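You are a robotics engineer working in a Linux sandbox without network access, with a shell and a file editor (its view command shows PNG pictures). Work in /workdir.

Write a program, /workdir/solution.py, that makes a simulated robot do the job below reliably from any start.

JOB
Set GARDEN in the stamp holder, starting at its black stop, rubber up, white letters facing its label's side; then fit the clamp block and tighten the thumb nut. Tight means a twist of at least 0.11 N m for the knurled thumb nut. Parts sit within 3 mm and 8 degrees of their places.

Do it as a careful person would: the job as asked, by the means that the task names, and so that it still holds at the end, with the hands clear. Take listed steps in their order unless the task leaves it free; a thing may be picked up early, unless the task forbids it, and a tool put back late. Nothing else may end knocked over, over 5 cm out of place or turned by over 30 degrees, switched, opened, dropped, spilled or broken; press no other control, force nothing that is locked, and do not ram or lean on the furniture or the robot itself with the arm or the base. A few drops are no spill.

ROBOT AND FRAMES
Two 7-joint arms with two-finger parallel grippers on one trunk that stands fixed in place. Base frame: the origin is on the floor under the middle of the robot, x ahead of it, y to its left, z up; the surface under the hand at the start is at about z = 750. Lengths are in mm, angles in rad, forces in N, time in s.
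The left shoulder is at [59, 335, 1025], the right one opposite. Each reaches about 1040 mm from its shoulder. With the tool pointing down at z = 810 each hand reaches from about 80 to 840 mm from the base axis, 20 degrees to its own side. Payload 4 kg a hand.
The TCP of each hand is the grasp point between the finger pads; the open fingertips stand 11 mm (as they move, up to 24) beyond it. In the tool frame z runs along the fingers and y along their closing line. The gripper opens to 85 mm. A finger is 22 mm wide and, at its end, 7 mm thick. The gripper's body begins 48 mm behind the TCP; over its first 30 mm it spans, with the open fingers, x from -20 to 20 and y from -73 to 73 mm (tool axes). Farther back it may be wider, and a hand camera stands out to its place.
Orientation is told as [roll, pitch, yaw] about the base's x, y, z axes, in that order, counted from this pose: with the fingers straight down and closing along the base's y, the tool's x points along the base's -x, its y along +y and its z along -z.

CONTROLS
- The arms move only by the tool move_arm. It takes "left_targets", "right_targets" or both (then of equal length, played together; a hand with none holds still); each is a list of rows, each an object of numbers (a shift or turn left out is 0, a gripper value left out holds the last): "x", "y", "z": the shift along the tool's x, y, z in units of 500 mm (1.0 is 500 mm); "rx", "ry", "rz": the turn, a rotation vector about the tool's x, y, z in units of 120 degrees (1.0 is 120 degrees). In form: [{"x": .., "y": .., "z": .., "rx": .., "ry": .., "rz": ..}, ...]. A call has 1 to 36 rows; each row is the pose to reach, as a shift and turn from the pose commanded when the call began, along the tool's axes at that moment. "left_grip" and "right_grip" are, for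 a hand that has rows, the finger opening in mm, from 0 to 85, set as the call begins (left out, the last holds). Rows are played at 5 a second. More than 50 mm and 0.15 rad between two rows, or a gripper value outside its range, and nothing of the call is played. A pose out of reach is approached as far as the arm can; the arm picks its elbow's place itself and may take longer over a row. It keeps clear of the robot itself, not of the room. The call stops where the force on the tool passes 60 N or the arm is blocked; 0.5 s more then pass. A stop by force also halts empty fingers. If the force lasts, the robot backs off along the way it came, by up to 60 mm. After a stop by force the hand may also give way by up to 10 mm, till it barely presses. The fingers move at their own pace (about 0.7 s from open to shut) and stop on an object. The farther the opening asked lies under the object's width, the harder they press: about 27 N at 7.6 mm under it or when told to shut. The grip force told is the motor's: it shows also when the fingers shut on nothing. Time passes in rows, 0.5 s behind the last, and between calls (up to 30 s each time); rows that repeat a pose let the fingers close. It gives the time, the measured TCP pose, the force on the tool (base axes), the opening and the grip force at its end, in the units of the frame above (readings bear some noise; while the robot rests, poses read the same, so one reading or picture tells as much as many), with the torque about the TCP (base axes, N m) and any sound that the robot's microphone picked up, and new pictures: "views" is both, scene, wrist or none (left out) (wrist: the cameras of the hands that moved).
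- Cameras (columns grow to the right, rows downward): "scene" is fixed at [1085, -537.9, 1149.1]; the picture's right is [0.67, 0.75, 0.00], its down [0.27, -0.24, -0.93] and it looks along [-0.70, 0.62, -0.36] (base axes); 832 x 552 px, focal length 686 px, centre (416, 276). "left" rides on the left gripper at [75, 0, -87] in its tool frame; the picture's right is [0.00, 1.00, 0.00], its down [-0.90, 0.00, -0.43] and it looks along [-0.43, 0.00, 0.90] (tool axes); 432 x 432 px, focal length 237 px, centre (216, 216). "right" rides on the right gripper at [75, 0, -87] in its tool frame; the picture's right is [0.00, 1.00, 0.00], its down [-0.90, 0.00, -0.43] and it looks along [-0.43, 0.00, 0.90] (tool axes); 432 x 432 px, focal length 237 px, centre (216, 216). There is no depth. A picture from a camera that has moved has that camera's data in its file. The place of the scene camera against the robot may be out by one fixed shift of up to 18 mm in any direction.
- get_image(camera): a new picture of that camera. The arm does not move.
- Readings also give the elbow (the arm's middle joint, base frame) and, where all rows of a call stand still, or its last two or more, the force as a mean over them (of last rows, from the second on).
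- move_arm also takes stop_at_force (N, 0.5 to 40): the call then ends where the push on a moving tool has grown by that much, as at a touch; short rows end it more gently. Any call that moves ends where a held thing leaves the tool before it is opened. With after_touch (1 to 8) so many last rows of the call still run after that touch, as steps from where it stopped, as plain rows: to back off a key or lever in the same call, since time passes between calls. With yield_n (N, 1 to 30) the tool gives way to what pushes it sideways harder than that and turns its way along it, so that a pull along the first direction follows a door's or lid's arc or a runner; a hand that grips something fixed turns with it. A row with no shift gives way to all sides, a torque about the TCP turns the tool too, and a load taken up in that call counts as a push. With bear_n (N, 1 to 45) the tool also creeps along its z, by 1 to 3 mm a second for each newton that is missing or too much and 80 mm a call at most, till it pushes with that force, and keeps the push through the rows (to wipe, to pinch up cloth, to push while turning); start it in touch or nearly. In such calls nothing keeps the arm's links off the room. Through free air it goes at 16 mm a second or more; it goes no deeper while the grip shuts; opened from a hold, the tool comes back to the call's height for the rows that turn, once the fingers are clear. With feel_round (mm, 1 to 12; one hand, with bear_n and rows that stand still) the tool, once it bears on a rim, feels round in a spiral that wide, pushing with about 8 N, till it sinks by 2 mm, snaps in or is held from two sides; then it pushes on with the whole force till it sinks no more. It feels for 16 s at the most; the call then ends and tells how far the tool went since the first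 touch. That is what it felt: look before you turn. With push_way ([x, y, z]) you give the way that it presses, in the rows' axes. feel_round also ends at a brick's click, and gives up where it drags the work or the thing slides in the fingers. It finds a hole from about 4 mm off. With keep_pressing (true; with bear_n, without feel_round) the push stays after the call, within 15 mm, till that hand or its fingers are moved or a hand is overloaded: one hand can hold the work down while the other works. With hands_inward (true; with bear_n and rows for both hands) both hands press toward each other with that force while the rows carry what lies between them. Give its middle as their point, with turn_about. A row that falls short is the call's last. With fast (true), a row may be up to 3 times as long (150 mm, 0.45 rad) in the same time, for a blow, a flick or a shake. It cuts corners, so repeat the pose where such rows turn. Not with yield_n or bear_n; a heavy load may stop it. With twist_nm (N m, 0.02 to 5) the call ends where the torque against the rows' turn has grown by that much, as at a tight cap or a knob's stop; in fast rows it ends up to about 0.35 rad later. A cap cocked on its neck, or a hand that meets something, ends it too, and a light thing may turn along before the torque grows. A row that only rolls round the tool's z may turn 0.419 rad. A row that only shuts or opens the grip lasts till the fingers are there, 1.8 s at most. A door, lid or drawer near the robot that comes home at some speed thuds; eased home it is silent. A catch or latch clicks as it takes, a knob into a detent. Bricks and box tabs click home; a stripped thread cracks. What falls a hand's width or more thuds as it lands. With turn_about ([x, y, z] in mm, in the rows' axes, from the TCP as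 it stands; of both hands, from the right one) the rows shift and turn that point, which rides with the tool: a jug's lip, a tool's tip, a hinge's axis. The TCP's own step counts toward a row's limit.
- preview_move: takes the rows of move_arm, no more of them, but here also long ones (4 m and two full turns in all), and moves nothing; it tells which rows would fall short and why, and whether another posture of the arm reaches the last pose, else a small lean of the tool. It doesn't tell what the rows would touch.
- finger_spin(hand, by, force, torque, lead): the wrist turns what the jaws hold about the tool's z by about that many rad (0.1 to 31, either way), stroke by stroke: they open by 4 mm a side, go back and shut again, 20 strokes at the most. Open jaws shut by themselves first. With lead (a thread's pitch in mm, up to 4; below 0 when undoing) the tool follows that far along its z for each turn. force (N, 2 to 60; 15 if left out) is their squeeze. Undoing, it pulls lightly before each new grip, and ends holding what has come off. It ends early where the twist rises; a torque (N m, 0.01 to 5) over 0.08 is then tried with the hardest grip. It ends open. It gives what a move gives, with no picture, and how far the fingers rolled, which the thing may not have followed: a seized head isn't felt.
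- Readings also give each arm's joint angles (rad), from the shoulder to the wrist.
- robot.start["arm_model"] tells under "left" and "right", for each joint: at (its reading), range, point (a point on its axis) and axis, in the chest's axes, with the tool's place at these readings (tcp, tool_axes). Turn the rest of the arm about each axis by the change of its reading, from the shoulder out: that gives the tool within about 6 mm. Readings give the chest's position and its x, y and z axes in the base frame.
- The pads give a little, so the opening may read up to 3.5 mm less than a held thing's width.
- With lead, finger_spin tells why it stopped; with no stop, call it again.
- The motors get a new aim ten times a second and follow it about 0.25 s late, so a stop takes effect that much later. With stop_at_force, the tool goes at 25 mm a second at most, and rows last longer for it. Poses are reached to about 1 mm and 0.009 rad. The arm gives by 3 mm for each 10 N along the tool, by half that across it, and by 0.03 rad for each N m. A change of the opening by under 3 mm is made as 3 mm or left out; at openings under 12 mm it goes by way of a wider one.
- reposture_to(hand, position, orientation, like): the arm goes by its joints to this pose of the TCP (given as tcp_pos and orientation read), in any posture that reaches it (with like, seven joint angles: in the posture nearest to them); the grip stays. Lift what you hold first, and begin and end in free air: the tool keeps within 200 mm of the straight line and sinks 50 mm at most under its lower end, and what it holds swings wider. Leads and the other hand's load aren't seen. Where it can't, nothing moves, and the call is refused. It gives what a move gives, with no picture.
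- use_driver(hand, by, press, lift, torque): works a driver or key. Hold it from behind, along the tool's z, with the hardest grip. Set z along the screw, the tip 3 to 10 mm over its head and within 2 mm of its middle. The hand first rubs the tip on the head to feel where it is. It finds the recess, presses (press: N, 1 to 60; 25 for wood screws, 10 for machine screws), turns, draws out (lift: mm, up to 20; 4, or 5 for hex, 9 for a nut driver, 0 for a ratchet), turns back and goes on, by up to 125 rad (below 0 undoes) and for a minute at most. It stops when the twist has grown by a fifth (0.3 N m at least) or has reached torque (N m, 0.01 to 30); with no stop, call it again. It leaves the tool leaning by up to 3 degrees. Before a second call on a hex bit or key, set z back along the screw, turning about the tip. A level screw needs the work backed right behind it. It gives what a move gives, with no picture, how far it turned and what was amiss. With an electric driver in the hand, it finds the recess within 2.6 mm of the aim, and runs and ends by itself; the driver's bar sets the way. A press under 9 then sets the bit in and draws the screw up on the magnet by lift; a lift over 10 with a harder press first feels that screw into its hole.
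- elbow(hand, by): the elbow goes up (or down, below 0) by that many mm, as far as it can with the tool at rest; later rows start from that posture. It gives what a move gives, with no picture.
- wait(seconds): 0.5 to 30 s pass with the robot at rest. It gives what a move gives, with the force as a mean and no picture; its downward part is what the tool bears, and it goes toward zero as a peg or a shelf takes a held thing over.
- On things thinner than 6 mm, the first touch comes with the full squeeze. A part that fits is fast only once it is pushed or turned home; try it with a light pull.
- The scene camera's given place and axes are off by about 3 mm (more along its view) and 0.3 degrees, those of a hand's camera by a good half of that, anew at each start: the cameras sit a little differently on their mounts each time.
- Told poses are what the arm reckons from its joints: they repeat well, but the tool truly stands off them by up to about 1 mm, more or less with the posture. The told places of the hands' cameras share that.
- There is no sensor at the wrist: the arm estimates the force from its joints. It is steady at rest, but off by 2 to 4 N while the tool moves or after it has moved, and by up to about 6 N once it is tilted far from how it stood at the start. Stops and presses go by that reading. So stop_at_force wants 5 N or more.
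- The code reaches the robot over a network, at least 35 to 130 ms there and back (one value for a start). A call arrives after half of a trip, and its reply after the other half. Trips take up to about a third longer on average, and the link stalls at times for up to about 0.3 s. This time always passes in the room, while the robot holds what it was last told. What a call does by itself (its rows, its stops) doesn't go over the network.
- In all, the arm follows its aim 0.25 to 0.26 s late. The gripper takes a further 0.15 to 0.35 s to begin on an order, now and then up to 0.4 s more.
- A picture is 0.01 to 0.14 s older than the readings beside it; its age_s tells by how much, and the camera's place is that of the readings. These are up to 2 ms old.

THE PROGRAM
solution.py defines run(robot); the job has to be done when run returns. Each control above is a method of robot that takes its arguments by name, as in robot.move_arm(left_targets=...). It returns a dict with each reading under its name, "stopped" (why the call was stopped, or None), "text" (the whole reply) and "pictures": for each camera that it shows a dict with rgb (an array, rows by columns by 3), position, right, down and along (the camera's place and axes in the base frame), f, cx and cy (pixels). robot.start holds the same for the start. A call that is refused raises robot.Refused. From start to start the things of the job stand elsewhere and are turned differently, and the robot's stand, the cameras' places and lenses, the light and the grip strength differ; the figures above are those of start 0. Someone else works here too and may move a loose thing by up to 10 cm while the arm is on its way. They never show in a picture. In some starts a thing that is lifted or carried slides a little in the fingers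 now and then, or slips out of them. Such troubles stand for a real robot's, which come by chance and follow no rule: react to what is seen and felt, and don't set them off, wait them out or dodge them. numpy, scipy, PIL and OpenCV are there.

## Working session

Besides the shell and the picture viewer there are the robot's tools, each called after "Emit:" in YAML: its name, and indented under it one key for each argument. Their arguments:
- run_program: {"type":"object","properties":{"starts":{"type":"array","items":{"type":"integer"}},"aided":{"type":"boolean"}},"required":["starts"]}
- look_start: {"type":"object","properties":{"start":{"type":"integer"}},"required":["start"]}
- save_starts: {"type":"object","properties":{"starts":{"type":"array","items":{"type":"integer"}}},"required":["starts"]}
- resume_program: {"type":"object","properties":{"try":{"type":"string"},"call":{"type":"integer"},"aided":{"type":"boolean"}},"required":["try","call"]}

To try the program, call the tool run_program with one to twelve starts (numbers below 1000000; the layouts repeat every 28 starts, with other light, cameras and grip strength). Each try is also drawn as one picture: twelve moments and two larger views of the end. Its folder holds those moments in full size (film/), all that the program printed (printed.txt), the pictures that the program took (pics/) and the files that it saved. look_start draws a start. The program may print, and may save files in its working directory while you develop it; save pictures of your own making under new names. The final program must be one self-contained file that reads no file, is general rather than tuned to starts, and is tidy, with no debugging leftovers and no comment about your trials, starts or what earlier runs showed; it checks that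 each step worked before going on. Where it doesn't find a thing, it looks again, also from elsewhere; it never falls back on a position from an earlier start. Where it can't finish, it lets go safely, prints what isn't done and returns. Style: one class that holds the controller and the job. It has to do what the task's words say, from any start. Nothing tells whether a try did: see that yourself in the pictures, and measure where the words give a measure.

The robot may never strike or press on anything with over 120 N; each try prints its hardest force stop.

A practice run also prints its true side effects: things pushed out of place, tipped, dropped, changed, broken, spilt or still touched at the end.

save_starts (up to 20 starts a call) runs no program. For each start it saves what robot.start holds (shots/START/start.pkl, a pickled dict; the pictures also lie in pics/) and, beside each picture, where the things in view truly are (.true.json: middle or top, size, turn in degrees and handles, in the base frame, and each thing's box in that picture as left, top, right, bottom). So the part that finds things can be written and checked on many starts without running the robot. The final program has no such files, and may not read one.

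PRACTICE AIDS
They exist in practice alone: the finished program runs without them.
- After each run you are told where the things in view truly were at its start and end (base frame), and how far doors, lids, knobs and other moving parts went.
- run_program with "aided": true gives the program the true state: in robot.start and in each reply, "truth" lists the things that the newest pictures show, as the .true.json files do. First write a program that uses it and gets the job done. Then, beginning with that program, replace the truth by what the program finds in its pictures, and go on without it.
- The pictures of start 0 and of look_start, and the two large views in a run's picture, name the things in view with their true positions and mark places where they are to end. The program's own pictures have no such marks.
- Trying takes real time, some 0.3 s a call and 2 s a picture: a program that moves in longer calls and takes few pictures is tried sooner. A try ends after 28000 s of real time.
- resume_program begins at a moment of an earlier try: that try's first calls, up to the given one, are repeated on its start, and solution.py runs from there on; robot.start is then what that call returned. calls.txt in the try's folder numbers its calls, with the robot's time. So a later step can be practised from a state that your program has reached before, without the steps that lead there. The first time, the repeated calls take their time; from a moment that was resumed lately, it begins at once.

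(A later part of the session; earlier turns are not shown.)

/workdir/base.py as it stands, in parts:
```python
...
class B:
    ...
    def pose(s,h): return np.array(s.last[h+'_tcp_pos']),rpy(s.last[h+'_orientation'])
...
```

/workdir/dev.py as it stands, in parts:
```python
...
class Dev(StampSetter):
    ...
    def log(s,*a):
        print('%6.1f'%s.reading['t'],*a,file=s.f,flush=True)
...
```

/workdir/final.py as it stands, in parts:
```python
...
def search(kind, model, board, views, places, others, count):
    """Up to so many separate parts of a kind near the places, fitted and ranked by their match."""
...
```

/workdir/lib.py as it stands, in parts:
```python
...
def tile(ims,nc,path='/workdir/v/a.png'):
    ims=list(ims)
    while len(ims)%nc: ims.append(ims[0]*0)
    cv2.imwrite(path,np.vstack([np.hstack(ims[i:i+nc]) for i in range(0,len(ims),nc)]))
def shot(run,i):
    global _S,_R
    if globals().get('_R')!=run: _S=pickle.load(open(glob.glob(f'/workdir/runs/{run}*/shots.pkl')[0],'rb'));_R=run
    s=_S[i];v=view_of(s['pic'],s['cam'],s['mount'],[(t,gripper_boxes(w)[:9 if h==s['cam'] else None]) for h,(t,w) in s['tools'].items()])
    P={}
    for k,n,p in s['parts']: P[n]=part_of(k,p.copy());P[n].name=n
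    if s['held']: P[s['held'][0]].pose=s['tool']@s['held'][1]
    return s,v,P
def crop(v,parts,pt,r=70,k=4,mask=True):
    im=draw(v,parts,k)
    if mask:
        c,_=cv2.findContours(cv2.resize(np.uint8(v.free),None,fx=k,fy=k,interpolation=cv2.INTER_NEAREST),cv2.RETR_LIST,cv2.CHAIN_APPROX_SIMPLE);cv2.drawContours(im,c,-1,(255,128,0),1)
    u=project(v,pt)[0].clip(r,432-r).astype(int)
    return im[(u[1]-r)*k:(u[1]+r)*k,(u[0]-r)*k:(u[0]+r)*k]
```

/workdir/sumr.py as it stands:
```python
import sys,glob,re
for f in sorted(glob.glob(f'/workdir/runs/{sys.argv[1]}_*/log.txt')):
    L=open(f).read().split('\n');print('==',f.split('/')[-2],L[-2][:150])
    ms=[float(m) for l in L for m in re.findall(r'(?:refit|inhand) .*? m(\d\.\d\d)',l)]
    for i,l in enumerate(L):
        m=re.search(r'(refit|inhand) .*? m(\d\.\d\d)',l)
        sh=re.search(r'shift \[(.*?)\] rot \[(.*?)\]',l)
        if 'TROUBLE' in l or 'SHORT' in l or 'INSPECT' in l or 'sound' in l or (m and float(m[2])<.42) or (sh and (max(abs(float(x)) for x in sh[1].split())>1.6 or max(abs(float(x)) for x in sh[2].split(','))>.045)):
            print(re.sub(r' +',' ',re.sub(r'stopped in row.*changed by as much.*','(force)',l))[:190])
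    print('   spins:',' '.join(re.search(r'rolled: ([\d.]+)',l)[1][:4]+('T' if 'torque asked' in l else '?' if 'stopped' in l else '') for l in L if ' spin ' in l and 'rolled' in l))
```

Emit:
run_program:
  starts: [35,41,43,44,45,48,50,51]
  aided: true

```text
start 35: the program ran to its end; ended at 1369 s after 471 calls; force stops 0; side effects: none; picture: runs/024_start35/film.png
truly, at the start (base frame, mm): stamp holder middle [648.0, 25.0, 779.0], turned 88.0 degrees; letter g block middle [536.0, 57.0, 775.0], turned 12.0 degrees; letter a block middle [634.0, 286.0, 775.0], turned 0.0 degrees; letter r block middle [713.0, 42.0, 775.0], turned -166.0 degrees; letter d block middle [529.0, -149.0, 775.0], turned -93.0 degrees; letter e block middle [546.0, 19.0, 775.0], turned -105.0 degrees; letter n block middle [719.0, 323.0, 760.0], turned -119.0 degrees; clamp block middle [708.0, 245.0, 767.0], turned 1.0 degrees; knurled thumb nut middle [499.0, -25.0, 765.0], turned 127.0 degrees; letter o block middle [590.0, -160.0, 775.0], turned -86.0 degrees; letter s block middle [590.0, 245.0, 775.0], turned -86.0 degrees; letter t block middle [655.0, -230.0, 775.0], turned -83.0 degrees; green craft board middle [600.0, 10.0, 754.0], turned -90.0 degrees; pen cap middle [749.0, 340.0, 756.0], turned -88.0 degrees; black journal pen middle [747.0, 394.0, 755.0], turned -88.0 degrees; wide script tape roll middle [825.0, -251.0, 770.0], turned -121.0 degrees
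truly, at the end (base frame, mm): stamp holder middle [645.0, 33.0, 779.0], turned 88.0 degrees; letter g block middle [642.0, -46.0, 789.0], turned 87.0 degrees; letter a block middle [643.0, -26.0, 789.0], turned 87.0 degrees; letter r block middle [643.0, -6.0, 789.0], turned 87.0 degrees; letter d block middle [644.0, 14.0, 789.0], turned 87.0 degrees; letter e block middle [645.0, 34.0, 789.0], turned 87.0 degrees; letter n block middle [646.0, 54.0, 789.0], turned 87.0 degrees; clamp block middle [648.0, 97.0, 781.0], turned 88.0 degrees; knurled thumb nut middle [648.0, 97.0, 796.0], turned 145.0 degrees; letter s block middle [590.0, 245.0, 775.0], turned -86.0 degrees
truly, parts that move: bead page marker turns from -100 (shut) to 100 (open) degrees: 0.4 at the start, 0.4 to 0.4 on the way, 0.4 at the end; bead page marker turns from -100 (shut) to 100 (open) degrees: 0.4 at the start, 0.4 to 0.4 on the way, 0.4 at the end; bead page marker turns from -100 (shut) to 100 (open) degrees: 0.4 at the start, 0.4 to 0.4 on the way, 0.4 at the end; journal front cover turns from 0 (shut) to 180 (open) degrees: 180 at the start, 180 to 180 on the way, 180 at the end; squared page turns from 0 (shut) to 180 (open) degrees: 180 at the start, 180 to 180 on the way, 180 at the end; checked page turns from 0 (shut) to 180 (open) degrees: -0 at the start, -0 to -0 on the way, -0 at the end
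Looking again: the G is not in the fingers.
Looking again: the G is not in the fingers.
Looking again: the R is not in the fingers.
Looking again: the R is not in the fingers.
Looking again: the holder is not where it was.
GARDEN is set and clamped, and the nut is tight.
Gl ! ?G ?G Gl ! ?G ?G Gr Gr Al Rl ! Rl Rr ! ?R ?R Rl Rr Rr Dr El ?N ?N Nl Nr Nl cll nul ! hor

start 41: the program ran to its end; ended at 696 s after 233 calls; force stops 0; side effects: none; picture: runs/024_start41/film.png
truly, at the start (base frame, mm): stamp holder middle [628.0, -89.0, 779.0], turned 57.0 degrees; letter g block middle [488.0, -377.0, 775.0], turned 136.0 degrees; letter a block middle [652.0, 96.0, 775.0], turned -133.0 degrees; letter r block middle [481.0, -55.0, 775.0], turned -34.0 degrees; letter d block middle [695.0, -294.0, 760.0], turned -86.0 degrees; letter e block middle [469.0, 124.0, 775.0], turned -138.0 degrees; letter n block middle [596.0, 135.0, 775.0], turned -92.0 degrees; clamp block middle [482.0, -162.0, 767.0], turned -103.0 degrees; knurled thumb nut middle [603.0, -368.0, 765.0], turned -104.0 degrees; letter s block middle [540.0, 145.0, 775.0], turned -86.0 degrees; letter o block middle [540.0, -260.0, 775.0], turned -86.0 degrees; pen cap middle [699.0, 240.0, 756.0], turned -88.0 degrees; letter t block middle [605.0, -330.0, 775.0], turned -83.0 degrees; black journal pen middle [697.0, 294.0, 755.0], turned -88.0 degrees; green craft board middle [550.0, -90.0, 754.0], turned -90.0 degrees; meadow sticker photo middle [766.0, 323.0, 751.0], turned -90.0 degrees
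truly, at the end (base frame, mm): stamp holder middle [619.0, -89.0, 779.0], turned 79.0 degrees; letter g block middle [603.0, -167.0, 789.0], turned 79.0 degrees; letter a block middle [607.0, -148.0, 789.0], turned 79.0 degrees; letter r block middle [611.0, -128.0, 789.0], turned 79.0 degrees; letter d block middle [615.0, -109.0, 789.0], turned 79.0 degrees; letter e block middle [619.0, -89.0, 789.0], turned 79.0 degrees; letter n block middle [623.0, -69.0, 789.0], turned 79.0 degrees; clamp block middle [631.0, -26.0, 781.0], turned -102.0 degrees; knurled thumb nut middle [631.0, -26.0, 796.0], turned 63.0 degrees; letter t block middle [605.0, -330.0, 775.0], turned -83.0 degrees; letter o block middle [540.0, -260.0, 775.0], turned -86.0 degrees
truly, parts that move: bead page marker turns from -100 (shut) to 100 (open) degrees: 0.4 at the start, 0.4 to 0.4 on the way, 0.4 at the end; bead page marker turns from -100 (shut) to 100 (open) degrees: 0.4 at the start, 0.4 to 0.4 on the way, 0.4 at the end; bead page marker turns from -100 (shut) to 100 (open) degrees: 0.4 at the start, 0.4 to 0.4 on the way, 0.4 at the end
GARDEN is set and clamped, and the nut is tight.
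hor Gr Al Ar Rr Dr Dl Dr Er Nl clr nur hor

start 43: the program ran to its end; ended at 832 s after 291 calls; force stops 0; side effects: none; picture: runs/024_start43/film.png
truly, at the start (base frame, mm): stamp holder middle [721.0, -62.0, 779.0], turned 173.0 degrees; letter g block middle [719.0, -172.0, 775.0], turned -175.0 degrees; letter a block middle [686.0, 66.0, 775.0], turned 150.0 degrees; letter r block middle [732.0, 37.0, 775.0], turned 65.0 degrees; letter d block middle [585.0, -177.0, 775.0], turned 27.0 degrees; letter e block middle [836.0, 25.0, 760.0], turned 9.0 degrees; letter n block middle [637.0, 63.0, 775.0], turned -121.0 degrees; clamp block middle [718.0, 186.0, 767.0], turned -71.0 degrees; knurled thumb nut middle [644.0, -248.0, 765.0], turned -154.0 degrees; green craft board middle [691.0, 34.0, 754.0], turned -90.0 degrees; letter s block middle [682.0, 269.0, 775.0], turned -86.0 degrees; letter o block middle [680.0, -136.0, 775.0], turned -86.0 degrees
truly, at the end (base frame, mm): stamp holder middle [614.0, -89.0, 779.0], turned 106.0 degrees; letter g block middle [636.0, -166.0, 789.0], turned 106.0 degrees; letter a block middle [631.0, -146.0, 789.0], turned 106.0 degrees; letter r block middle [625.0, -127.0, 789.0], turned 106.0 degrees; letter d block middle [620.0, -108.0, 789.0], turned 106.0 degrees; letter e block middle [614.0, -89.0, 789.0], turned 106.0 degrees; letter n block middle [608.0, -70.0, 789.0], turned 106.0 degrees; clamp block middle [596.0, -28.0, 781.0], turned -74.0 degrees; knurled thumb nut middle [596.0, -27.0, 796.0], turned -138.0 degrees
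truly, parts that move: bead page marker turns from -100 (shut) to 100 (open) degrees: 0.4 at the start, 0.4 to 0.4 on the way, 0.4 at the end; bead page marker turns from -100 (shut) to 100 (open) degrees: 0.4 at the start, 0.4 to 0.4 on the way, 0.4 at the end; bead page marker turns from -100 (shut) to 100 (open) degrees: 0.4 at the start, 0.4 to 0.4 on the way, 0.4 at the end
Looking again: the N is not where it was.
GARDEN is set and clamped, and the nut is tight.
hor Gr Al Ar Rl Rr Dr ?E ?E Er El Er Nl ! Nr Nr cll nur hor

start 44: the program ran to its end; ended at 1068 s after 390 calls; force stops 0; side effects: none; picture: runs/024_start44/film.png
truly, at the start (base frame, mm): stamp holder middle [620.0, 53.0, 779.0], turned 8.0 degrees; letter g block middle [754.0, 219.0, 760.0], turned -150.0 degrees; letter a block middle [572.0, 206.0, 775.0], turned -126.0 degrees; letter r block middle [629.0, 186.0, 775.0], turned 49.0 degrees; letter d block middle [526.0, -9.0, 775.0], turned 125.0 degrees; letter e block middle [703.0, 283.0, 775.0], turned 56.0 degrees; letter n block middle [622.0, 114.0, 775.0], turned -102.0 degrees; clamp block middle [719.0, -36.0, 765.0], turned 65.0 degrees; knurled thumb nut middle [480.0, 29.0, 765.0], turned -165.0 degrees; letter s block middle [591.0, 296.0, 775.0], turned -87.0 degrees; green craft board middle [596.0, 61.0, 754.0], turned -91.0 degrees; letter o block middle [582.0, -109.0, 775.0], turned -87.0 degrees; letter t block middle [645.0, -180.0, 775.0], turned -84.0 degrees; pen cap middle [749.0, 390.0, 756.0], turned -88.0 degrees; curl of backing paper middle [816.0, 112.0, 753.0], its own corners [[845.0, 122.0, 750.0], [797.0, 85.0, 750.0], [797.0, 85.0, 756.0], [845.0, 122.0, 756.0]],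 77% lying open
truly, at the end (base frame, mm): stamp holder middle [657.0, 41.0, 779.0], turned 67.0 degrees; letter g block middle [626.0, -33.0, 789.0], turned 67.0 degrees; letter a block middle [634.0, -15.0, 789.0], turned 67.0 degrees; letter r block middle [642.0, 4.0, 789.0], turned 67.0 degrees; letter d block middle [649.0, 22.0, 789.0], turned 67.0 degrees; letter e block middle [657.0, 40.0, 789.0], turned 67.0 degrees; letter n block middle [665.0, 59.0, 789.0], turned 67.0 degrees; clamp block middle [682.0, 99.0, 781.0], turned -114.0 degrees; knurled thumb nut middle [682.0, 99.0, 796.0], turned 2.0 degrees; letter s block middle [591.0, 296.0, 775.0], turned -87.0 degrees
truly, parts that move: bead page marker turns from -100 (shut) to 100 (open) degrees: 0.4 at the start, 0.4 to 0.4 on the way, 0.4 at the end; bead page marker turns from -100 (shut) to 100 (open) degrees: 0.4 at the start, 0.4 to 0.4 on the way, 0.4 at the end; bead page marker turns from -100 (shut) to 100 (open) degrees: 0.4 at the start, 0.4 to 0.4 on the way, 0.4 at the end; squared page turns from 0 (shut) to 180 (open) degrees: 180 at the start, 180 to 180 on the way, 180 at the end; journal front cover turns from 0 (shut) to 180 (open) degrees: 180 at the start, 180 to 180 on the way, 180 at the end
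Looking again: the fingers did not get the G.
Looking again: the A has shifted in the fingers.
Looking again: the nut is not in the fingers.
GARDEN is set and clamped, and the nut is tight.
hol ?G ?G ?G Gl ! ?G ?G Gl Gl Gr Al ! Gr Gr Ar Rl Dl El Nl clr cll nul ! nul hor

start 45: the program ran to its end; ended at 972 s after 325 calls; force stops 0; side effects: none; picture: runs/024_start45/film.png
truly, at the start (base frame, mm): stamp holder middle [712.0, 114.0, 779.0], turned -53.0 degrees; letter g block middle [751.0, -136.0, 760.0], turned -88.0 degrees; letter a block middle [512.0, 80.0, 775.0], turned -25.0 degrees; letter r block middle [500.0, -86.0, 775.0], turned -144.0 degrees; letter d block middle [538.0, -278.0, 775.0], turned -110.0 degrees; letter e block middle [643.0, -99.0, 775.0], turned -65.0 degrees; letter n block middle [598.0, 97.0, 775.0], turned 123.0 degrees; clamp block middle [725.0, -204.0, 766.0], turned 58.0 degrees; knurled thumb nut middle [586.0, -236.0, 765.0], turned -13.0 degrees; letter s block middle [590.0, 245.0, 775.0], turned -86.0 degrees; green craft board middle [600.0, 10.0, 754.0], turned -90.0 degrees; letter o block middle [590.0, -160.0, 775.0], turned -86.0 degrees; pen cap middle [749.0, 340.0, 756.0], turned -88.0 degrees; letter t block middle [655.0, -230.0, 775.0], turned -83.0 degrees; black journal pen middle [747.0, 394.0, 755.0], turned -88.0 degrees; curl of backing paper middle [816.0, 62.0, 753.0], its own corners [[845.0, 72.0, 750.0], [797.0, 35.0, 750.0], [797.0, 35.0, 756.0], [845.0, 72.0, 756.0]], 77% lying open
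truly, at the end (base frame, mm): stamp holder middle [659.0, 78.0, 779.0], turned -97.0 degrees; letter g block middle [669.0, 157.0, 789.0], turned -97.0 degrees; letter a block middle [666.0, 137.0, 789.0], turned -97.0 degrees; letter r block middle [664.0, 117.0, 789.0], turned -97.0 degrees; letter d block middle [661.0, 97.0, 789.0], turned -97.0 degrees; letter e block middle [658.0, 78.0, 789.0], turned -97.0 degrees; letter n block middle [656.0, 58.0, 789.0], turned -97.0 degrees; clamp block middle [651.0, 15.0, 781.0], turned 82.0 degrees; knurled thumb nut middle [650.0, 14.0, 796.0], turned -125.0 degrees; letter s block middle [590.0, 245.0, 775.0], turned -86.0 degrees
truly, parts that move: bead page marker turns from -100 (shut) to 100 (open) degrees: 0.4 at the start, 0.4 to 0.4 on the way, 0.4 at the end; bead page marker turns from -100 (shut) to 100 (open) degrees: 0.4 at the start, 0.4 to 0.4 on the way, 0.4 at the end; bead page marker turns from -100 (shut) to 100 (open) degrees: 0.4 at the start, 0.4 to 0.4 on the way, 0.4 at the end
Looking again: the N is not where it was.
GARDEN is set and clamped, and the nut is tight.
hol ?G Gr Gr Gl Al Rl Dr Dl Er El Nl ! ?N ?N Nl Nr Nl clr cll nur hol

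start 48: the program ran to its end; ended at 767 s after 266 calls; force stops 0; side effects: none; picture: runs/024_start48/film.png
truly, at the start (base frame, mm): stamp holder middle [699.0, -130.0, 779.0], turned -56.0 degrees; letter g block middle [591.0, -221.0, 775.0], turned -8.0 degrees; letter a block middle [601.0, 85.0, 775.0], turned 107.0 degrees; letter r block middle [489.0, 63.0, 775.0], turned -68.0 degrees; letter d block middle [631.0, -382.0, 775.0], turned 72.0 degrees; letter e block middle [664.0, 220.0, 760.0], turned 1.0 degrees; letter n block middle [538.0, 163.0, 775.0], turned 11.0 degrees; clamp block middle [542.0, -372.0, 767.0], turned 41.0 degrees; knurled thumb nut middle [574.0, -16.0, 765.0], turned 172.0 degrees; letter o block middle [579.0, -269.0, 775.0], turned -88.0 degrees; letter t block middle [642.0, -341.0, 775.0], turned -85.0 degrees; letter s block middle [591.0, 136.0, 775.0], turned -88.0 degrees; green craft board middle [594.0, -100.0, 754.0], turned -92.0 degrees; wide script tape roll middle [825.0, -351.0, 770.0], turned -121.0 degrees; double-sided tape roll middle [788.0, -438.0, 754.0], turned 177.0 degrees
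truly, at the end (base frame, mm): stamp holder middle [673.0, -138.0, 779.0], turned -80.0 degrees; letter g block middle [660.0, -59.0, 789.0], turned -80.0 degrees; letter a block middle [663.0, -79.0, 789.0], turned -80.0 degrees; letter r block middle [667.0, -98.0, 789.0], turned -81.0 degrees; letter d block middle [670.0, -118.0, 789.0], turned -81.0 degrees; letter e block middle [673.0, -138.0, 789.0], turned -81.0 degrees; letter n block middle [677.0, -158.0, 789.0], turned -81.0 degrees; knurled thumb nut middle [684.0, -201.0, 796.0], turned 169.0 degrees; letter t block middle [641.0, -341.0, 775.0], turned -85.0 degrees; letter o block middle [578.0, -269.0, 775.0], turned -88.0 degrees
truly, parts that move: bead page marker turns from -100 (shut) to 100 (open) degrees: 0.4 at the start, 0.4 to 0.4 on the way, 0.4 at the end; bead page marker turns from -100 (shut) to 100 (open) degrees: 0.4 at the start, 0.4 to 0.4 on the way, 0.4 at the end; bead page marker turns from -100 (shut) to 100 (open) degrees: 0.4 at the start, 0.4 to 0.4 on the way, 0.4 at the end
Looking again: the A is not where it was.
GARDEN is set and clamped, and the nut is tight.
hor Gr Ar ! Al Ar Rr Dr El Er Er Nr clr nur hol

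start 50: the program ran to its end; ended at 690 s after 235 calls; force stops 0; side effects: none; picture: runs/024_start50/film.png
truly, at the start (base frame, mm): stamp holder middle [648.0, 100.0, 779.0], turned -13.0 degrees; letter g block middle [660.0, -251.0, 760.0], turned 157.0 degrees; letter a block middle [541.0, 1.0, 775.0], turned -97.0 degrees; letter r block middle [681.0, -92.0, 775.0], turned 87.0 degrees; letter d block middle [554.0, -157.0, 775.0], turned -54.0 degrees; letter e block middle [716.0, 337.0, 775.0], turned -79.0 degrees; letter n block middle [677.0, 241.0, 775.0], turned 42.0 degrees; clamp block middle [640.0, -31.0, 767.0], turned -110.0 degrees; knurled thumb nut middle [540.0, 190.0, 765.0], turned 94.0 degrees; letter s block middle [640.0, 297.0, 775.0], turned -86.0 degrees; letter o block middle [642.0, -108.0, 775.0], turned -86.0 degrees; pen cap middle [799.0, 390.0, 756.0], turned -88.0 degrees; black journal pen middle [797.0, 444.0, 755.0], turned -88.0 degrees; letter t block middle [707.0, -178.0, 775.0], turned -83.0 degrees; green craft board middle [651.0, 62.0, 754.0], turned -90.0 degrees; meadow sticker photo middle [866.0, 473.0, 751.0], turned -90.0 degrees
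truly, at the end (base frame, mm): stamp holder middle [608.0, 134.0, 779.0], turned -88.0 degrees; letter g block middle [604.0, 214.0, 789.0], turned -87.0 degrees; letter a block middle [606.0, 194.0, 789.0], turned -87.0 degrees; letter r block middle [606.0, 174.0, 789.0], turned -87.0 degrees; letter d block middle [607.0, 154.0, 789.0], turned -87.0 degrees; letter e block middle [608.0, 134.0, 789.0], turned -87.0 degrees; letter n block middle [609.0, 114.0, 789.0], turned -87.0 degrees; clamp block middle [611.0, 71.0, 781.0], turned -88.0 degrees; knurled thumb nut middle [611.0, 70.0, 796.0], turned -28.0 degrees; letter s block middle [639.0, 297.0, 775.0], turned -86.0 degrees
truly, parts that move: bead page marker turns from -100 (shut) to 100 (open) degrees: 0.4 at the start, 0.4 to 0.4 on the way, 0.4 at the end; bead page marker turns from -100 (shut) to 100 (open) degrees: 0.4 at the start, 0.4 to 0.4 on the way, 0.4 at the end; bead page marker turns from -100 (shut) to 100 (open) degrees: 0.4 at the start, 0.4 to 0.4 on the way, 0.4 at the end
GARDEN is set and clamped, and the nut is tight.
hol Gr Gr Gl Al Rr Rl Dl El Nl clr nul hol

start 51: the program ran to its end; ended at 776 s after 260 calls; force stops 0; side effects: none; picture: runs/024_start51/film.png
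truly, at the start (base frame, mm): stamp holder middle [619.0, 133.0, 779.0], turned 179.0 degrees; letter g block middle [534.0, -59.0, 775.0], turned 77.0 degrees; letter a block middle [636.0, 246.0, 775.0], turned 86.0 degrees; letter r block middle [486.0, 21.0, 775.0], turned 76.0 degrees; letter d block middle [598.0, -351.0, 760.0], turned 15.0 degrees; letter e block middle [638.0, 203.0, 775.0], turned 67.0 degrees; letter n block middle [445.0, 178.0, 775.0], turned -98.0 degrees; clamp block middle [457.0, -308.0, 767.0], turned -3.0 degrees; knurled thumb nut middle [662.0, -10.0, 765.0], turned -5.0 degrees; letter o block middle [542.0, -213.0, 775.0], turned -84.0 degrees; letter s block middle [527.0, 191.0, 775.0], turned -84.0 degrees; green craft board middle [546.0, -43.0, 754.0], turned -88.0 degrees; letter t block middle [610.0, -281.0, 775.0], turned -81.0 degrees
truly, at the end (base frame, mm): stamp holder middle [551.0, 37.0, 779.0], turned 120.0 degrees; letter g block middle [591.0, -33.0, 789.0], turned 120.0 degrees; letter a block middle [581.0, -15.0, 789.0], turned 120.0 degrees; letter r block middle [571.0, 2.0, 789.0], turned 120.0 degrees; letter d block middle [561.0, 20.0, 789.0], turned 120.0 degrees; letter e block middle [551.0, 37.0, 789.0], turned 120.0 degrees; letter n block middle [541.0, 54.0, 789.0], turned 120.0 degrees; clamp block middle [519.0, 92.0, 781.0], turned -60.0 degrees; knurled thumb nut middle [519.0, 92.0, 796.0], turned -46.0 degrees; letter t block middle [610.0, -281.0, 775.0], turned -81.0 degrees; letter o block middle [542.0, -213.0, 775.0], turned -84.0 degrees; letter s block middle [527.0, 191.0, 775.0], turned -84.0 degrees
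truly, parts that move: bead page marker turns from -100 (shut) to 100 (open) degrees: 0.4 at the start, 0.4 to 0.4 on the way, 0.4 at the end; bead page marker turns from -100 (shut) to 100 (open) degrees: 0.4 at the start, 0.4 to 0.4 on the way, 0.4 at the end; bead page marker turns from -100 (shut) to 100 (open) degrees: 0.4 at the start, 0.4 to 0.4 on the way, 0.4 at the end
GARDEN is set and clamped, and the nut is tight.
hol Gr Al Rr Dr Dr Dr El Nr clr nur hor
```

```bash
cd /workdir && python3 sumr.py 024 | grep -vE "INSPECT|inhand .* m0\.[4-9].* rot \[[^,]*, -?0\.0[0-5]" | sed -E 's/\[-?0\.0[0-9]*, -?0\.0[0-9]*, -?0\.0[0-9]*\] F/F/; s/stopped in row.*it sank.*/(sank)/' | cut -c1-165
```

```text
== 024_start35 1368.6 END Gl ! ?G ?G Gl ! ?G ?G Gr Gr Al Rl ! Rl Rr ! ?R ?R Rl Rr Rr Dr El ?N ?N Nl Nr Nl cll nul ! hor
 102.3 play l 4 SHORT err [-0.6 -0.1 0.7] F [0.4, -0.2, 0.1] w 0.0 stopped in row 4 (left hand): the held thing left the tool; the commanded pose is now the measured
 102.3 TROUBLE the G is not in the fingers 
 247.3 play l 21 SHORT err [32. 4.6 21.1] [-0.133, -0.321, 1.881] F [0.0, 1.7, 0.0] w 0.0 stopped in row 8 (left hand): the held thing left the tool; the commanded p
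 247.3 TROUBLE the G is not in the fingers 
 380.1 play r 3 SHORT err [ 0.6 -1. -6.4] F [-1.6, -2.2, 0.5] w 20.0 (force)
 397.6 play r 2 SHORT err [-0.1 1.2 6. ] F [-7.0, -1.7, 5.8] w 20.0 [0.335, 1.065, -0.307, 0.906, 0.284, 1.216, 0.955]
 446.3 play l 5 SHORT err [-0.1 -0.1 -0.2] F [-0.5, 1.0, 0.7] w 0.0 stopped in row 5 (left hand): the held thing left the tool; the commanded pose is now the measure
 446.3 TROUBLE the R is not in the fingers 
 584.8 play r 23 SHORT err [ 1.1 4. -1.7] [0.0, -0.03, 0.236] F [-0.7, -2.7, 2.1] w 0.0 stopped in row 10 (right hand): the held thing left the tool; the commanded p
 584.8 TROUBLE the R is not in the fingers 
1022.2 play l 3 SHORT err [ 1.4 -0.5 -6.6] F [-0.9, 1.0, 1.3] w 20.4 (force)
1032.8 play l 2 SHORT err [-8.3 4.4 0.1] F [-3.6, -1.7, 6.2] w 20.4 [0.079, 1.094, -0.78, 1.011, 0.703, 1.272, 0.867]
1034.0 play l 2 SHORT err [ 0. 0. -6.5] F [-1.6, -1.1, 1.0] w 20.4 (force)
1074.9 refit holder shot 115 m0.25 n247 moved [-0. 0. 0.] -0.000 TRUTH d=[ 3.8 -8.8 -0.4] yaw 88.0/88.0 tilt 0
1074.9 TROUBLE the holder is not where it was 
   spins: 6.99 10.0 10.0 10.0 0.55T 0.03T 0.01T
== 024_start41  695.9 END hor Gr Al Ar Rr Dr Dl Dr Er Nl clr nur hor
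 369.1 play l 20 SHORT err [ 3. -2.9 -3.5] F [0.8, 0.7, -0.8] w 32.8 [-0.73, 0.201, -0.152, 1.78, 0.038, 1.164, 1.311]
 395.8 play r 6 SHORT err [ 0.7 -0.3 -16.7] F [-2.2, -1.3, 1.1] w 20.0 (force)
 414.4 play r 2 SHORT err [-1.8 -3.7 17. ] F [0.1, -2.1, 6.4] w 20.0 [0.187, 1.173, -0.874, 0.955, 0.829, 1.306, 0.471]
 442.1 play r 3 SHORT err [ 0.2 -0.4 -3.9] F [-2.4, -0.7, 2.1] w 20.4 (force)
   spins: 6.99 10.0 10.0 10.0 0.96T 0.01T 0.01T
== 024_start43  831.8 END hor Gr Al Ar Rl Rr Dr ?E ?E Er El Er Nl ! Nr Nr cll nur hor
 390.6 refit N shot 40 m0.00 n39 moved [-0. 0. 0.] 0.000 TRUTH d=[-66.1 57.4 0.6] yaw -121.2/-122.0 tilt 0
 390.6 TROUBLE the N is not where it was 
 545.7 play l 6 SHORT err [ 0.6 0. -16.9] F [-0.6, 0.5, 1.2] w 19.9 (force)
 550.5 play l 2 SHORT err [ 0.2 -0.9 8.8] F [-1.0, 0.5, 0.9] w 19.9 (sank)
 551.6 play l 2 SHORT err [-0. 0.1 -8.1] F [-1.5, 0.9, 1.2] w 19.9 (force)
 555.4 play l 2 SHORT err [-0.9 1. 8.2] F [-1.8, -0.1, 2.4] w 19.9 (sank)
 584.5 play r 3 SHORT err [ 0.1 1.1 -3.9] F [1.0, 0.1, 0.5] w 21.6 (force)
   spins: 6.99 10.0 10.0 10.0 0.66T 0.01T 0.03T
== 024_start44 1067.9 END hol ?G ?G ?G Gl ! ?G ?G Gl Gl Gr Al ! Gr Gr Ar Rl Dl El Nl clr cll nul ! nul hor
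 165.7 TROUBLE the fingers did not get the G 
 313.6 play l 13 SHORT err [ 2.7 0.1 -1.8] F [-1.7, -0.6, 3.0] w 20.1 (force)
 366.8 inhand A m0.35 n39 shift [ 3.3 -0.37 0.07] rot [-0.002, 0.008, 0.001] w 20.1 TRUTH d=[0.4 2.7 5.2] yaw 67.7/68.0 tilt 1
 366.8 TROUBLE the A has shifted in the fingers 
 371.7 play l 13 SHORT err [ 0.3 0.3 -5.2] F [-0.8, 0.2, 1.9] w 20.1 (force)
 561.9 inhand E m0.39 n39 shift [-0.78 0.31 0.07] rot [-0.001, 0.008, 0.0] w 20.1 TRUTH d=[0.8 0.2 0.3] yaw 67.4/68.0 tilt 1
 589.8 inhand N m0.35 n39 shift [-0.32 0.37 0.14] rot [-0.0, 0.023, -0.0] w 20.1 TRUTH d=[ 0. -0.2 0.8] yaw 67.3/67.0 tilt 0
 661.6 play l 6 SHORT err [ 0.1 0.2 -17. ] F [-0.8, 1.7, 1.6] w 20.1 (force)
 665.9 play l 2 SHORT err [-1.5 -0.8 9.4] F [-1.2, -1.0, 2.0] w 20.1 (sank)
 667.0 play l 2 SHORT err [ 0. 0.1 -7. ] F [-0.8, -0.7, 0.4] w 20.1 (force)
 674.0 play l 2 SHORT err [-3.6 3. 7.2] F [1.0, 1.0, 0.3] w 20.1 (sank)
 688.5 play l 7 SHORT err [78.7 72.4 0.5] [0.001, 0.005, -0.136] F [-1.0, 0.5, -0.4] w 0.0 stopped in row 4 (left hand): the held thing left the tool; the commanded 
 688.5 TROUBLE the nut is not in the fingers 
   spins: 6.99 10.0 10.0 10.0 0.73T 0.01T 0.03T
== 024_start45  971.7 END hol ?G Gr Gr Gl Al Rl Dr Dl Er El Nl ! ?N ?N Nl Nr Nl clr cll nur hol
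 375.8 refit N shot 38 m0.01 n39 moved [0. 0. 0.] -0.000 TRUTH d=[ 24.6 -92. 6.8] yaw 124.6/142.0 tilt 90
 375.8 TROUBLE the N is not where it was 
 663.0 play l 6 SHORT err [ 0.2 0.5 -17.4] F [0.2, 0.3, 2.1] w 20.0 (force)
 670.1 play l 2 SHORT err [ 4.7 -0.7 16.9] F [0.7, 0.0, 0.8] w 20.0 (sank)
 700.9 play r 2 SHORT err [ 0.3 0.4 -4.3] F [0.2, 0.5, 2.2] w 21.3 (force)
 967.0 refit clamp shot 75 m0.41 n49 moved [ 0.3 0. -0. ] 0.001 TRUTH d=[-0.6 0.9 -0.2] yaw -97.4/82.0 tilt 0
   spins: 6.99 10.0 10.0 10.0 1.06T 0.03T 0.01T
== 024_start48  766.8 END hor Gr Ar ! Al Ar Rr Dr El Er Er Nr clr nur hol
 140.0 refit A shot 16 m0.02 n39 moved [-0. -0. 0.] 0.000 TRUTH d=[-46.2 -31.1 0.7] yaw 107.3/99.0 tilt 0
 140.0 TROUBLE the A is not where it was 
 474.8 play r 6 SHORT err [ 0.6 0.2 -16.4] F [-1.3, 0.6, -1.3] w 20.0 (force)
 490.0 play r 2 SHORT err [ 6.8 -5.7 16.5] F [-1.0, -2.9, 4.1] w 20.0 [0.01, 1.054, -0.49, 1.012, 0.463, 1.175, 1.278]
 493.7 play r 3 SHORT err [ 3.1 -0.8 4.3] F [0.8, 0.8, -1.1] w 33.5 [0.01, 1.019, -0.504, 0.983, 0.445, 1.237, 1.3]
 762.7 refit clamp shot 65 m0.36 n50 moved [ 0.3 -0.2 0. ] -0.001 TRUTH d=[-0.7 0.4 0.2] yaw -80.9/99.0 tilt 0
   spins: 6.99 10.0 10.0 10.0 0.83T 0.01T 0.01T
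== 024_start50  690.4 END hol Gr Gr Gl Al Rr Rl Dl El Nl clr nul hol
 387.1 play r 6 SHORT err [ 0.3 0.3 -17.7] F [0.5, -1.7, 0.0] w 19.9 (force)
 390.8 play r 2 SHORT err [ 0.3 -1.2 9.3] F [0.1, -0.5, 0.0] w 19.9 (sank)
 392.2 play r 2 SHORT err [-0. -0.1 -8.4] F [-0.3, -0.3, 0.2] w 19.9 (force)
 396.7 play r 2 SHORT err [0.4 1.5 7.7] F [-0.1, 1.3, 1.1] w 19.9 (sank)
 428.3 play l 3 SHORT err [ 0.1 0.3 -4.3] F [-1.0, -1.2, -0.4] w 20.3 (force)
   spins: 6.99 10.0 10.0 10.0 0.54T 0.0T 0.03T
== 024_start51  775.6 END hol Gr Al Rr Dr Dr Dr El Nr clr nur hor
 357.2 play r 3 SHORT err [ 0.1 0.2 -7.6] F [0.6, -0.9, 0.5] w 20.0 (force)
 360.0 play r 2 SHORT err [-0.3 0.6 6.8] F [0.8, 0.1, -0.7] w 20.0 (sank)
 465.1 play r 6 SHORT err [ -0.1 -0.4 -17.2] F [1.7, -0.2, 0.5] w 20.0 (force)
 468.9 play r 2 SHORT err [-0.1 2.1 9.1] F [-0.2, 0.1, 0.2] w 20.0 (sank)
 470.1 play r 2 SHORT err [-0.1 -0.1 -8.1] F [0.1, 0.4, 1.2] w 20.0 (force)
 475.6 play r 2 SHORT err [2. 2.5 8. ] F [0.9, 1.2, 2.8] w 20.0 (sank)
 497.4 play r 3 SHORT err [-0.2 1.3 -5.7] F [1.7, 0.0, 1.3] w 20.4 (force)
 771.3 refit clamp shot 63 m0.39 n59 moved [ 0.3 0. -0.1] 0.002 TRUTH d=[ 0.4 -0.6 0. ] yaw 120.0/-60.0 tilt 0
   spins: 6.99 10.0 10.0 10.0 0.54T 0.01T 0.01T
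```

```bash
cd /workdir && ./lg 024_start44 100 460 "TAKE|TROUBLE|INSPECT| (G|A) |->" | grep -v "refit holder" | cut -c1-170; echo; ./lg 024_start35 90 700 "TAKE|TROUBLE|^ ?[0-9.]+ (G|R) " | cut -c1-170
```

```text
 120.1 INSPECT G 0.0 0.7
 132.4 refit G shot 13 m0.61 n73 moved [ 0.3 0.2 -0. ] -0.023 TRUTH d=[-162. 76.5 15.7] yaw -90.2/-150.0 tilt 90
 132.4 -> S 0.6 1.4
 132.4 INSPECT G 0.6 0.0
 142.5 refit G shot 15 m0.55 n78 moved [-0.2 -0. -0.2] -0.001 TRUTH d=[1.3 0.6 0. ] yaw 84.9/-150.0 tilt 90
 142.5 -> G 0.6 0.0
 142.5 INSPECT G 0.6 0.0
 154.1 refit G shot 17 m0.52 n112 moved [ 0.5 -0.1 0.1] -0.000 TRUTH d=[ 1.4 1.1 -0.1] yaw 85.5/-150.0 tilt 90
 154.1 -> G 0.6 0.0
 154.1 TAKE G left lean 15 15 w 20.0 to [571. 51. 769.] last False cost 5.4
 160.7 refit G shot 18 m0.58 n39 moved [-0.5 0. -0. ] 0.001 TRUTH d=[ 1.4 0.6 -0.1] yaw 83.7/-150.0 tilt 90
 165.7 TROUBLE the fingers did not get the G 
 223.3 A [573.4 206.5 775.7] up [0.01 0. 1. ] m0.60 n178 c0.52 sure 3.8 8.4 TRUTH d=[1.4 0.5 0.7] yaw -126.1/-126.0 tilt 0
 223.3 G [831.3 217.1 759.9] up [ 0. 1. -0.] m0.54 n87 c0.33 sure 0.9 0.0 TRUTH d=[ 1.3 -0.9 -0.1] yaw 77.0/-13.0 tilt 90
 223.3 INSPECT G 0.9 0.0
 258.4 refit G shot 32 m0.58 n78 moved [ 0.7 -0.1 -0.6] -0.000 TRUTH d=[ 0.9 -0. -0.1] yaw 76.4/-13.0 tilt 90
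 258.4 -> G 0.9 0.0
 258.4 INSPECT G 0.9 0.0
 270.0 refit G shot 34 m0.54 n112 moved [-0.3 0. -0. ] 0.000 TRUTH d=[ 0.8 -0.3 -0.1] yaw 76.7/-13.0 tilt 90
 270.0 -> G 0.9 0.3
 270.0 TAKE G left lean 15 15 w 20.0 to [571. 51. 769.] last False cost 6.6
 276.4 refit G shot 35 m0.58 n39 moved [-0.3 -0. -0.1] 0.000 TRUTH d=[ 0.6 -0.5 -0.1] yaw 77.3/-13.0 tilt 90
 292.1 TAKE G left lean 35 55 w 20.0 to [549. -58. 776.] last False cost 3.0
 298.4 refit G shot 36 m0.64 n39 moved [1.3 0. 0.3] -0.000 TRUTH d=[ 0.1 -2.1 0. ] yaw -31.0/175.0 tilt 90
 316.7 TAKE G right lean 0 0 w 20.0 to [626. -36. 789.] last True cost 0.0
 326.6 refit G shot 37 m0.67 n39 moved [ 0.4 -1.4 -0. ] -0.000 TRUTH d=[0.6 0.9 0.5] yaw 120.4/30.0 tilt 0
 334.8 inhand G m0.54 n39 shift [-0.41 0.49 0.45] rot [0.0, 0.009, -0.001] w 20.1 TRUTH d=[-0.2 -0.7 -0.6] yaw 67.8/-22.0 tilt 0
 338.8 inhand G m0.53 n39 shift [-0.19 0.22 0.19] rot [0.001, 0.012, -0.001] w 20.1 TRUTH d=[-0.3 -1. -0.9] yaw 67.9/-22.0 tilt 0
 344.9 refit G shot 40 m0.66 n39 moved [ 0. 0. -0.] -0.005 TRUTH d=[ 0.3 -0.4 0.2] yaw 67.2/-23.0 tilt 0
 344.9 TAKE A left lean 0 0 w 20.0 to [634. -17. 789.] last True cost 0.2
 354.5 refit A shot 41 m0.71 n39 moved [ 0.8 -0.5 -0. ] 0.057 TRUTH d=[0.5 0.1 0.7] yaw -122.8/-126.0 tilt 0
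 366.8 inhand A m0.35 n39 shift [ 3.3 -0.37 0.07] rot [-0.002, 0.008, 0.001] w 20.1 TRUTH d=[0.4 2.7 5.2] yaw 67.7/68.0 tilt 1
 366.8 TROUBLE the A has shifted in the fingers 
 408.6 A [548. -60.5 775.5] up [-0. 0. 1.] m0.61 n197 c0.54 sure 9.0 11.3 TRUTH d=[1. 0.5 0.5] yaw 59.9/60.0 tilt 0
 408.6 G [626.3 -35.2 789.3] up [ 0. -0. 1.] m0.49 n130 c0.33 sure 5.1 3.0 TRUTH d=[ 0.3 -0.2 0.3] yaw -22.8/-23.0 tilt 0
 408.6 TAKE G right lean 0 0 w 20.0 to [ 667. -111. 776.] last False cost 2.5
 441.4 refit G shot 55 m0.62 n39 moved [ 0.1 0.7 -0. ] 0.001 TRUTH d=[ 0.2 -0.5 0.2] yaw -22.8/-23.0 tilt 0
 453.2 TAKE G right lean 0 0 w 20.0 to [626. -37. 789.] last True cost 0.0
 457.1 refit G shot 56 m0.69 n39 moved [-0. -0. -0.] -0.045 TRUTH d=[-0.9 -0.4 0.5] yaw -2.5/0.0 tilt 0

 102.3 TROUBLE the G is not in the fingers 
 174.5 R [712.9 42.5 775.7] up [0. 0. 1.] m0.70 n75 c0.53 sure 6.6 10.1 TRUTH d=[-0.1 0.5 0.7] yaw -166.0/-166.0 tilt 0
 174.5 G [556.7 -69.2 769.1] up [-0. 1. -0.] m0.67 n125 c0.56 sure 0.7 0.4 TRUTH d=[-0.3 -0.2 0.1] yaw -36.6/-37.0 tilt 90
 225.3 TAKE G left lean 35 55 w 20.0 to [515. -90. 776.] last False cost 3.2
 247.3 TROUBLE the G is not in the fingers 
 287.7 G [ 667.7 -104.9 768.9] up [ 0. 1. -0.] m0.64 n242 c0.58 sure 0.1 0.0 TRUTH d=[-0.3 0.1 -0.1] yaw 13.3/13.0 tilt 90
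 287.7 R [713.7 41.8 775.6] up [0. 0. 1.] m0.65 n117 c0.53 sure 7.5 12.4 TRUTH d=[ 0.7 -0.2 0.6] yaw -165.3/-166.0 tilt 0
 338.2 TAKE G right lean 35 55 w 20.0 to [575. 80. 776.] last False cost 3.1
 361.4 TAKE G right lean 0 0 w 20.0 to [645. -55. 789.] last True cost 0.0
 403.8 TAKE A left lean 0 0 w 20.0 to [646. -33. 789.] last True cost 0.6
 432.8 TAKE R left lean 15 15 w 20.0 to [565. -40. 776.] last False cost 2.1
 446.3 TROUBLE the R is not in the fingers 
 507.1 R [745.5 54.3 759.9] up [ 1. -0. 0.] m0.68 n175 c0.59 sure 1.1 3.2 TRUTH d=[ 0.5 0.3 -0.1] yaw -111.8/-143.0 tilt 90
 507.1 G [646.1 -52.7 789.1] up [ 0. -0. 1.] m0.66 n75 c0.40 sure 4.3 4.9 TRUTH d=[0.1 1.3 0.1] yaw 87.7/88.0 tilt 0
 507.1 TAKE R left lean 15 15 w 20.0 to [585. 130. 769.] last False cost 5.5
 556.5 TAKE R right lean 55 35 w 20.0 to [575. 80. 776.] last False cost 2.9
 584.8 TROUBLE the R is not in the fingers 
 657.7 R [611.6 138. 769.1] up [0. 1. 0.] m0.68 n205 c0.61 sure 0.1 0.8 TRUTH d=[-0.4 -0. 0.1] yaw 164.4/165.0 tilt 90
 657.7 G [645.5 -53.2 789.1] up [ 0. -0. 1.] m0.69 n55 c0.38 sure 3.1 4.9 TRUTH d=[-0.5 0.8 0.1] yaw 87.7/88.0 tilt 0
```

```bash
cd /workdir && cat > pres.py <<'E'
import glob,re,sys,collections,numpy as np
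D=collections.defaultdict(list)
for f in sorted(sum([glob.glob(f'runs/{r}_*/log.txt') for r in sys.argv[1:]],[])):
    proof=False
    for l in open(f):
        if 'PROOF' in l: proof=True
        if 'TAKE' in l or '->' in l: proof=False
        m=re.search(r'(refit|inhand) (\w+) .*?m(\d\.\d\d).*TRUTH d=\[(.*?)\]',l)
        if m and max(abs(float(x)) for x in m[4].split())<4: D[(m[1],m[2] if len(m[2])>1 else 'block',proof)].append(float(m[3]))
for k,v in sorted(D.items()): v=np.sort(v);print(k,len(v),'low',v[:7],'med',np.median(v))
E
python3 pres.py 020 021 024
```

```text
('inhand', 'block', False) 233 low [0.35 0.37 0.38 0.39 0.41 0.41 0.41] med 0.59
('inhand', 'clamp', False) 52 low [0.6  0.62 0.64 0.65 0.65 0.66 0.66] med 0.74
('inhand', 'nut', False) 44 low [0.55 0.59 0.59 0.6  0.61 0.62 0.62] med 0.67
('refit', 'block', False) 309 low [0.44 0.49 0.52 0.52 0.53 0.54 0.54] med 0.68
('refit', 'block', True) 216 low [0.51 0.51 0.52 0.52 0.52 0.53 0.53] med 0.65
('refit', 'clamp', False) 43 low [0.47 0.48 0.48 0.49 0.49 0.51 0.53] med 0.61
('refit', 'clamp', True) 17 low [0.36 0.36 0.39 0.4  0.41 0.43 0.44] med 0.46
('refit', 'holder', False) 544 low [0.42 0.42 0.44 0.45 0.45 0.46 0.49] med 0.65
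('refit', 'holder', True) 36 low [0.57 0.58 0.58 0.59 0.59 0.6  0.61] med 0.65
('refit', 'nut', False) 68 low [0.39 0.47 0.48 0.49 0.5  0.5  0.52] med 0.63
('refit', 'nut', True) 17 low [0.58 0.6  0.62 0.62 0.62 0.63 0.63] med 0.65
```

```bash
cd /workdir && export OMP_NUM_THREADS=1 && ./lg 024_start44 160 166; python3 - <<'E'
from lib import *
ims=[]
for i in (14,15,16,17,18,31,32,35):
    s,v,P=shot('024_start44',i);ims.append(crop(v,[P['G']],P['G'].pose[:3,3],60,3,False));print(i,s['truth']['G']['centre'],s['truth']['G']['yaw'],P['G'].pose[:3,2].round(2))
tile(ims,4)
E
```

```text
 160.7 refit G shot 18 m0.58 n39 moved [-0.5 0. -0. ] 0.001 TRUTH d=[ 1.4 0.6 -0.1] yaw 83.7/-150.0 tilt 90
 164.4 play l 15 ok err [0.1 0.2 0. ] [-0.003, 0.002, 0.002] F [-0.6, 0.2, 1.7] w 32.7 
 165.7 play l 1 ok err [-0.1 0.2 0.2] [-0.0, 0.0, 0.0] F [-0.7, 0.2, 1.7] w 0.0 
 165.7 TROUBLE the fingers did not get the G 
14 [754.0, 219.0, 760.0] -150.0 [ 0.99 -0.1  -0.02]
15 [754.0, 219.0, 760.0] -150.0 [ 0.99 -0.1  -0.02]
16 [754.0, 219.0, 760.0] -150.0 [ 1.   -0.09 -0.02]
17 [754.0, 219.0, 760.0] -150.0 [ 1.   -0.09 -0.02]
18 [754.0, 219.0, 760.0] -150.0 [ 1.   -0.08 -0.02]
31 [830.0, 218.0, 760.0] -13.0 [ 0.97 -0.22 -0.  ]
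32 [830.0, 218.0, 760.0] -13.0 [ 0.97 -0.22 -0.  ]
35 [830.0, 218.0, 760.0] -13.0 [ 0.97 -0.23  0.  ]
```

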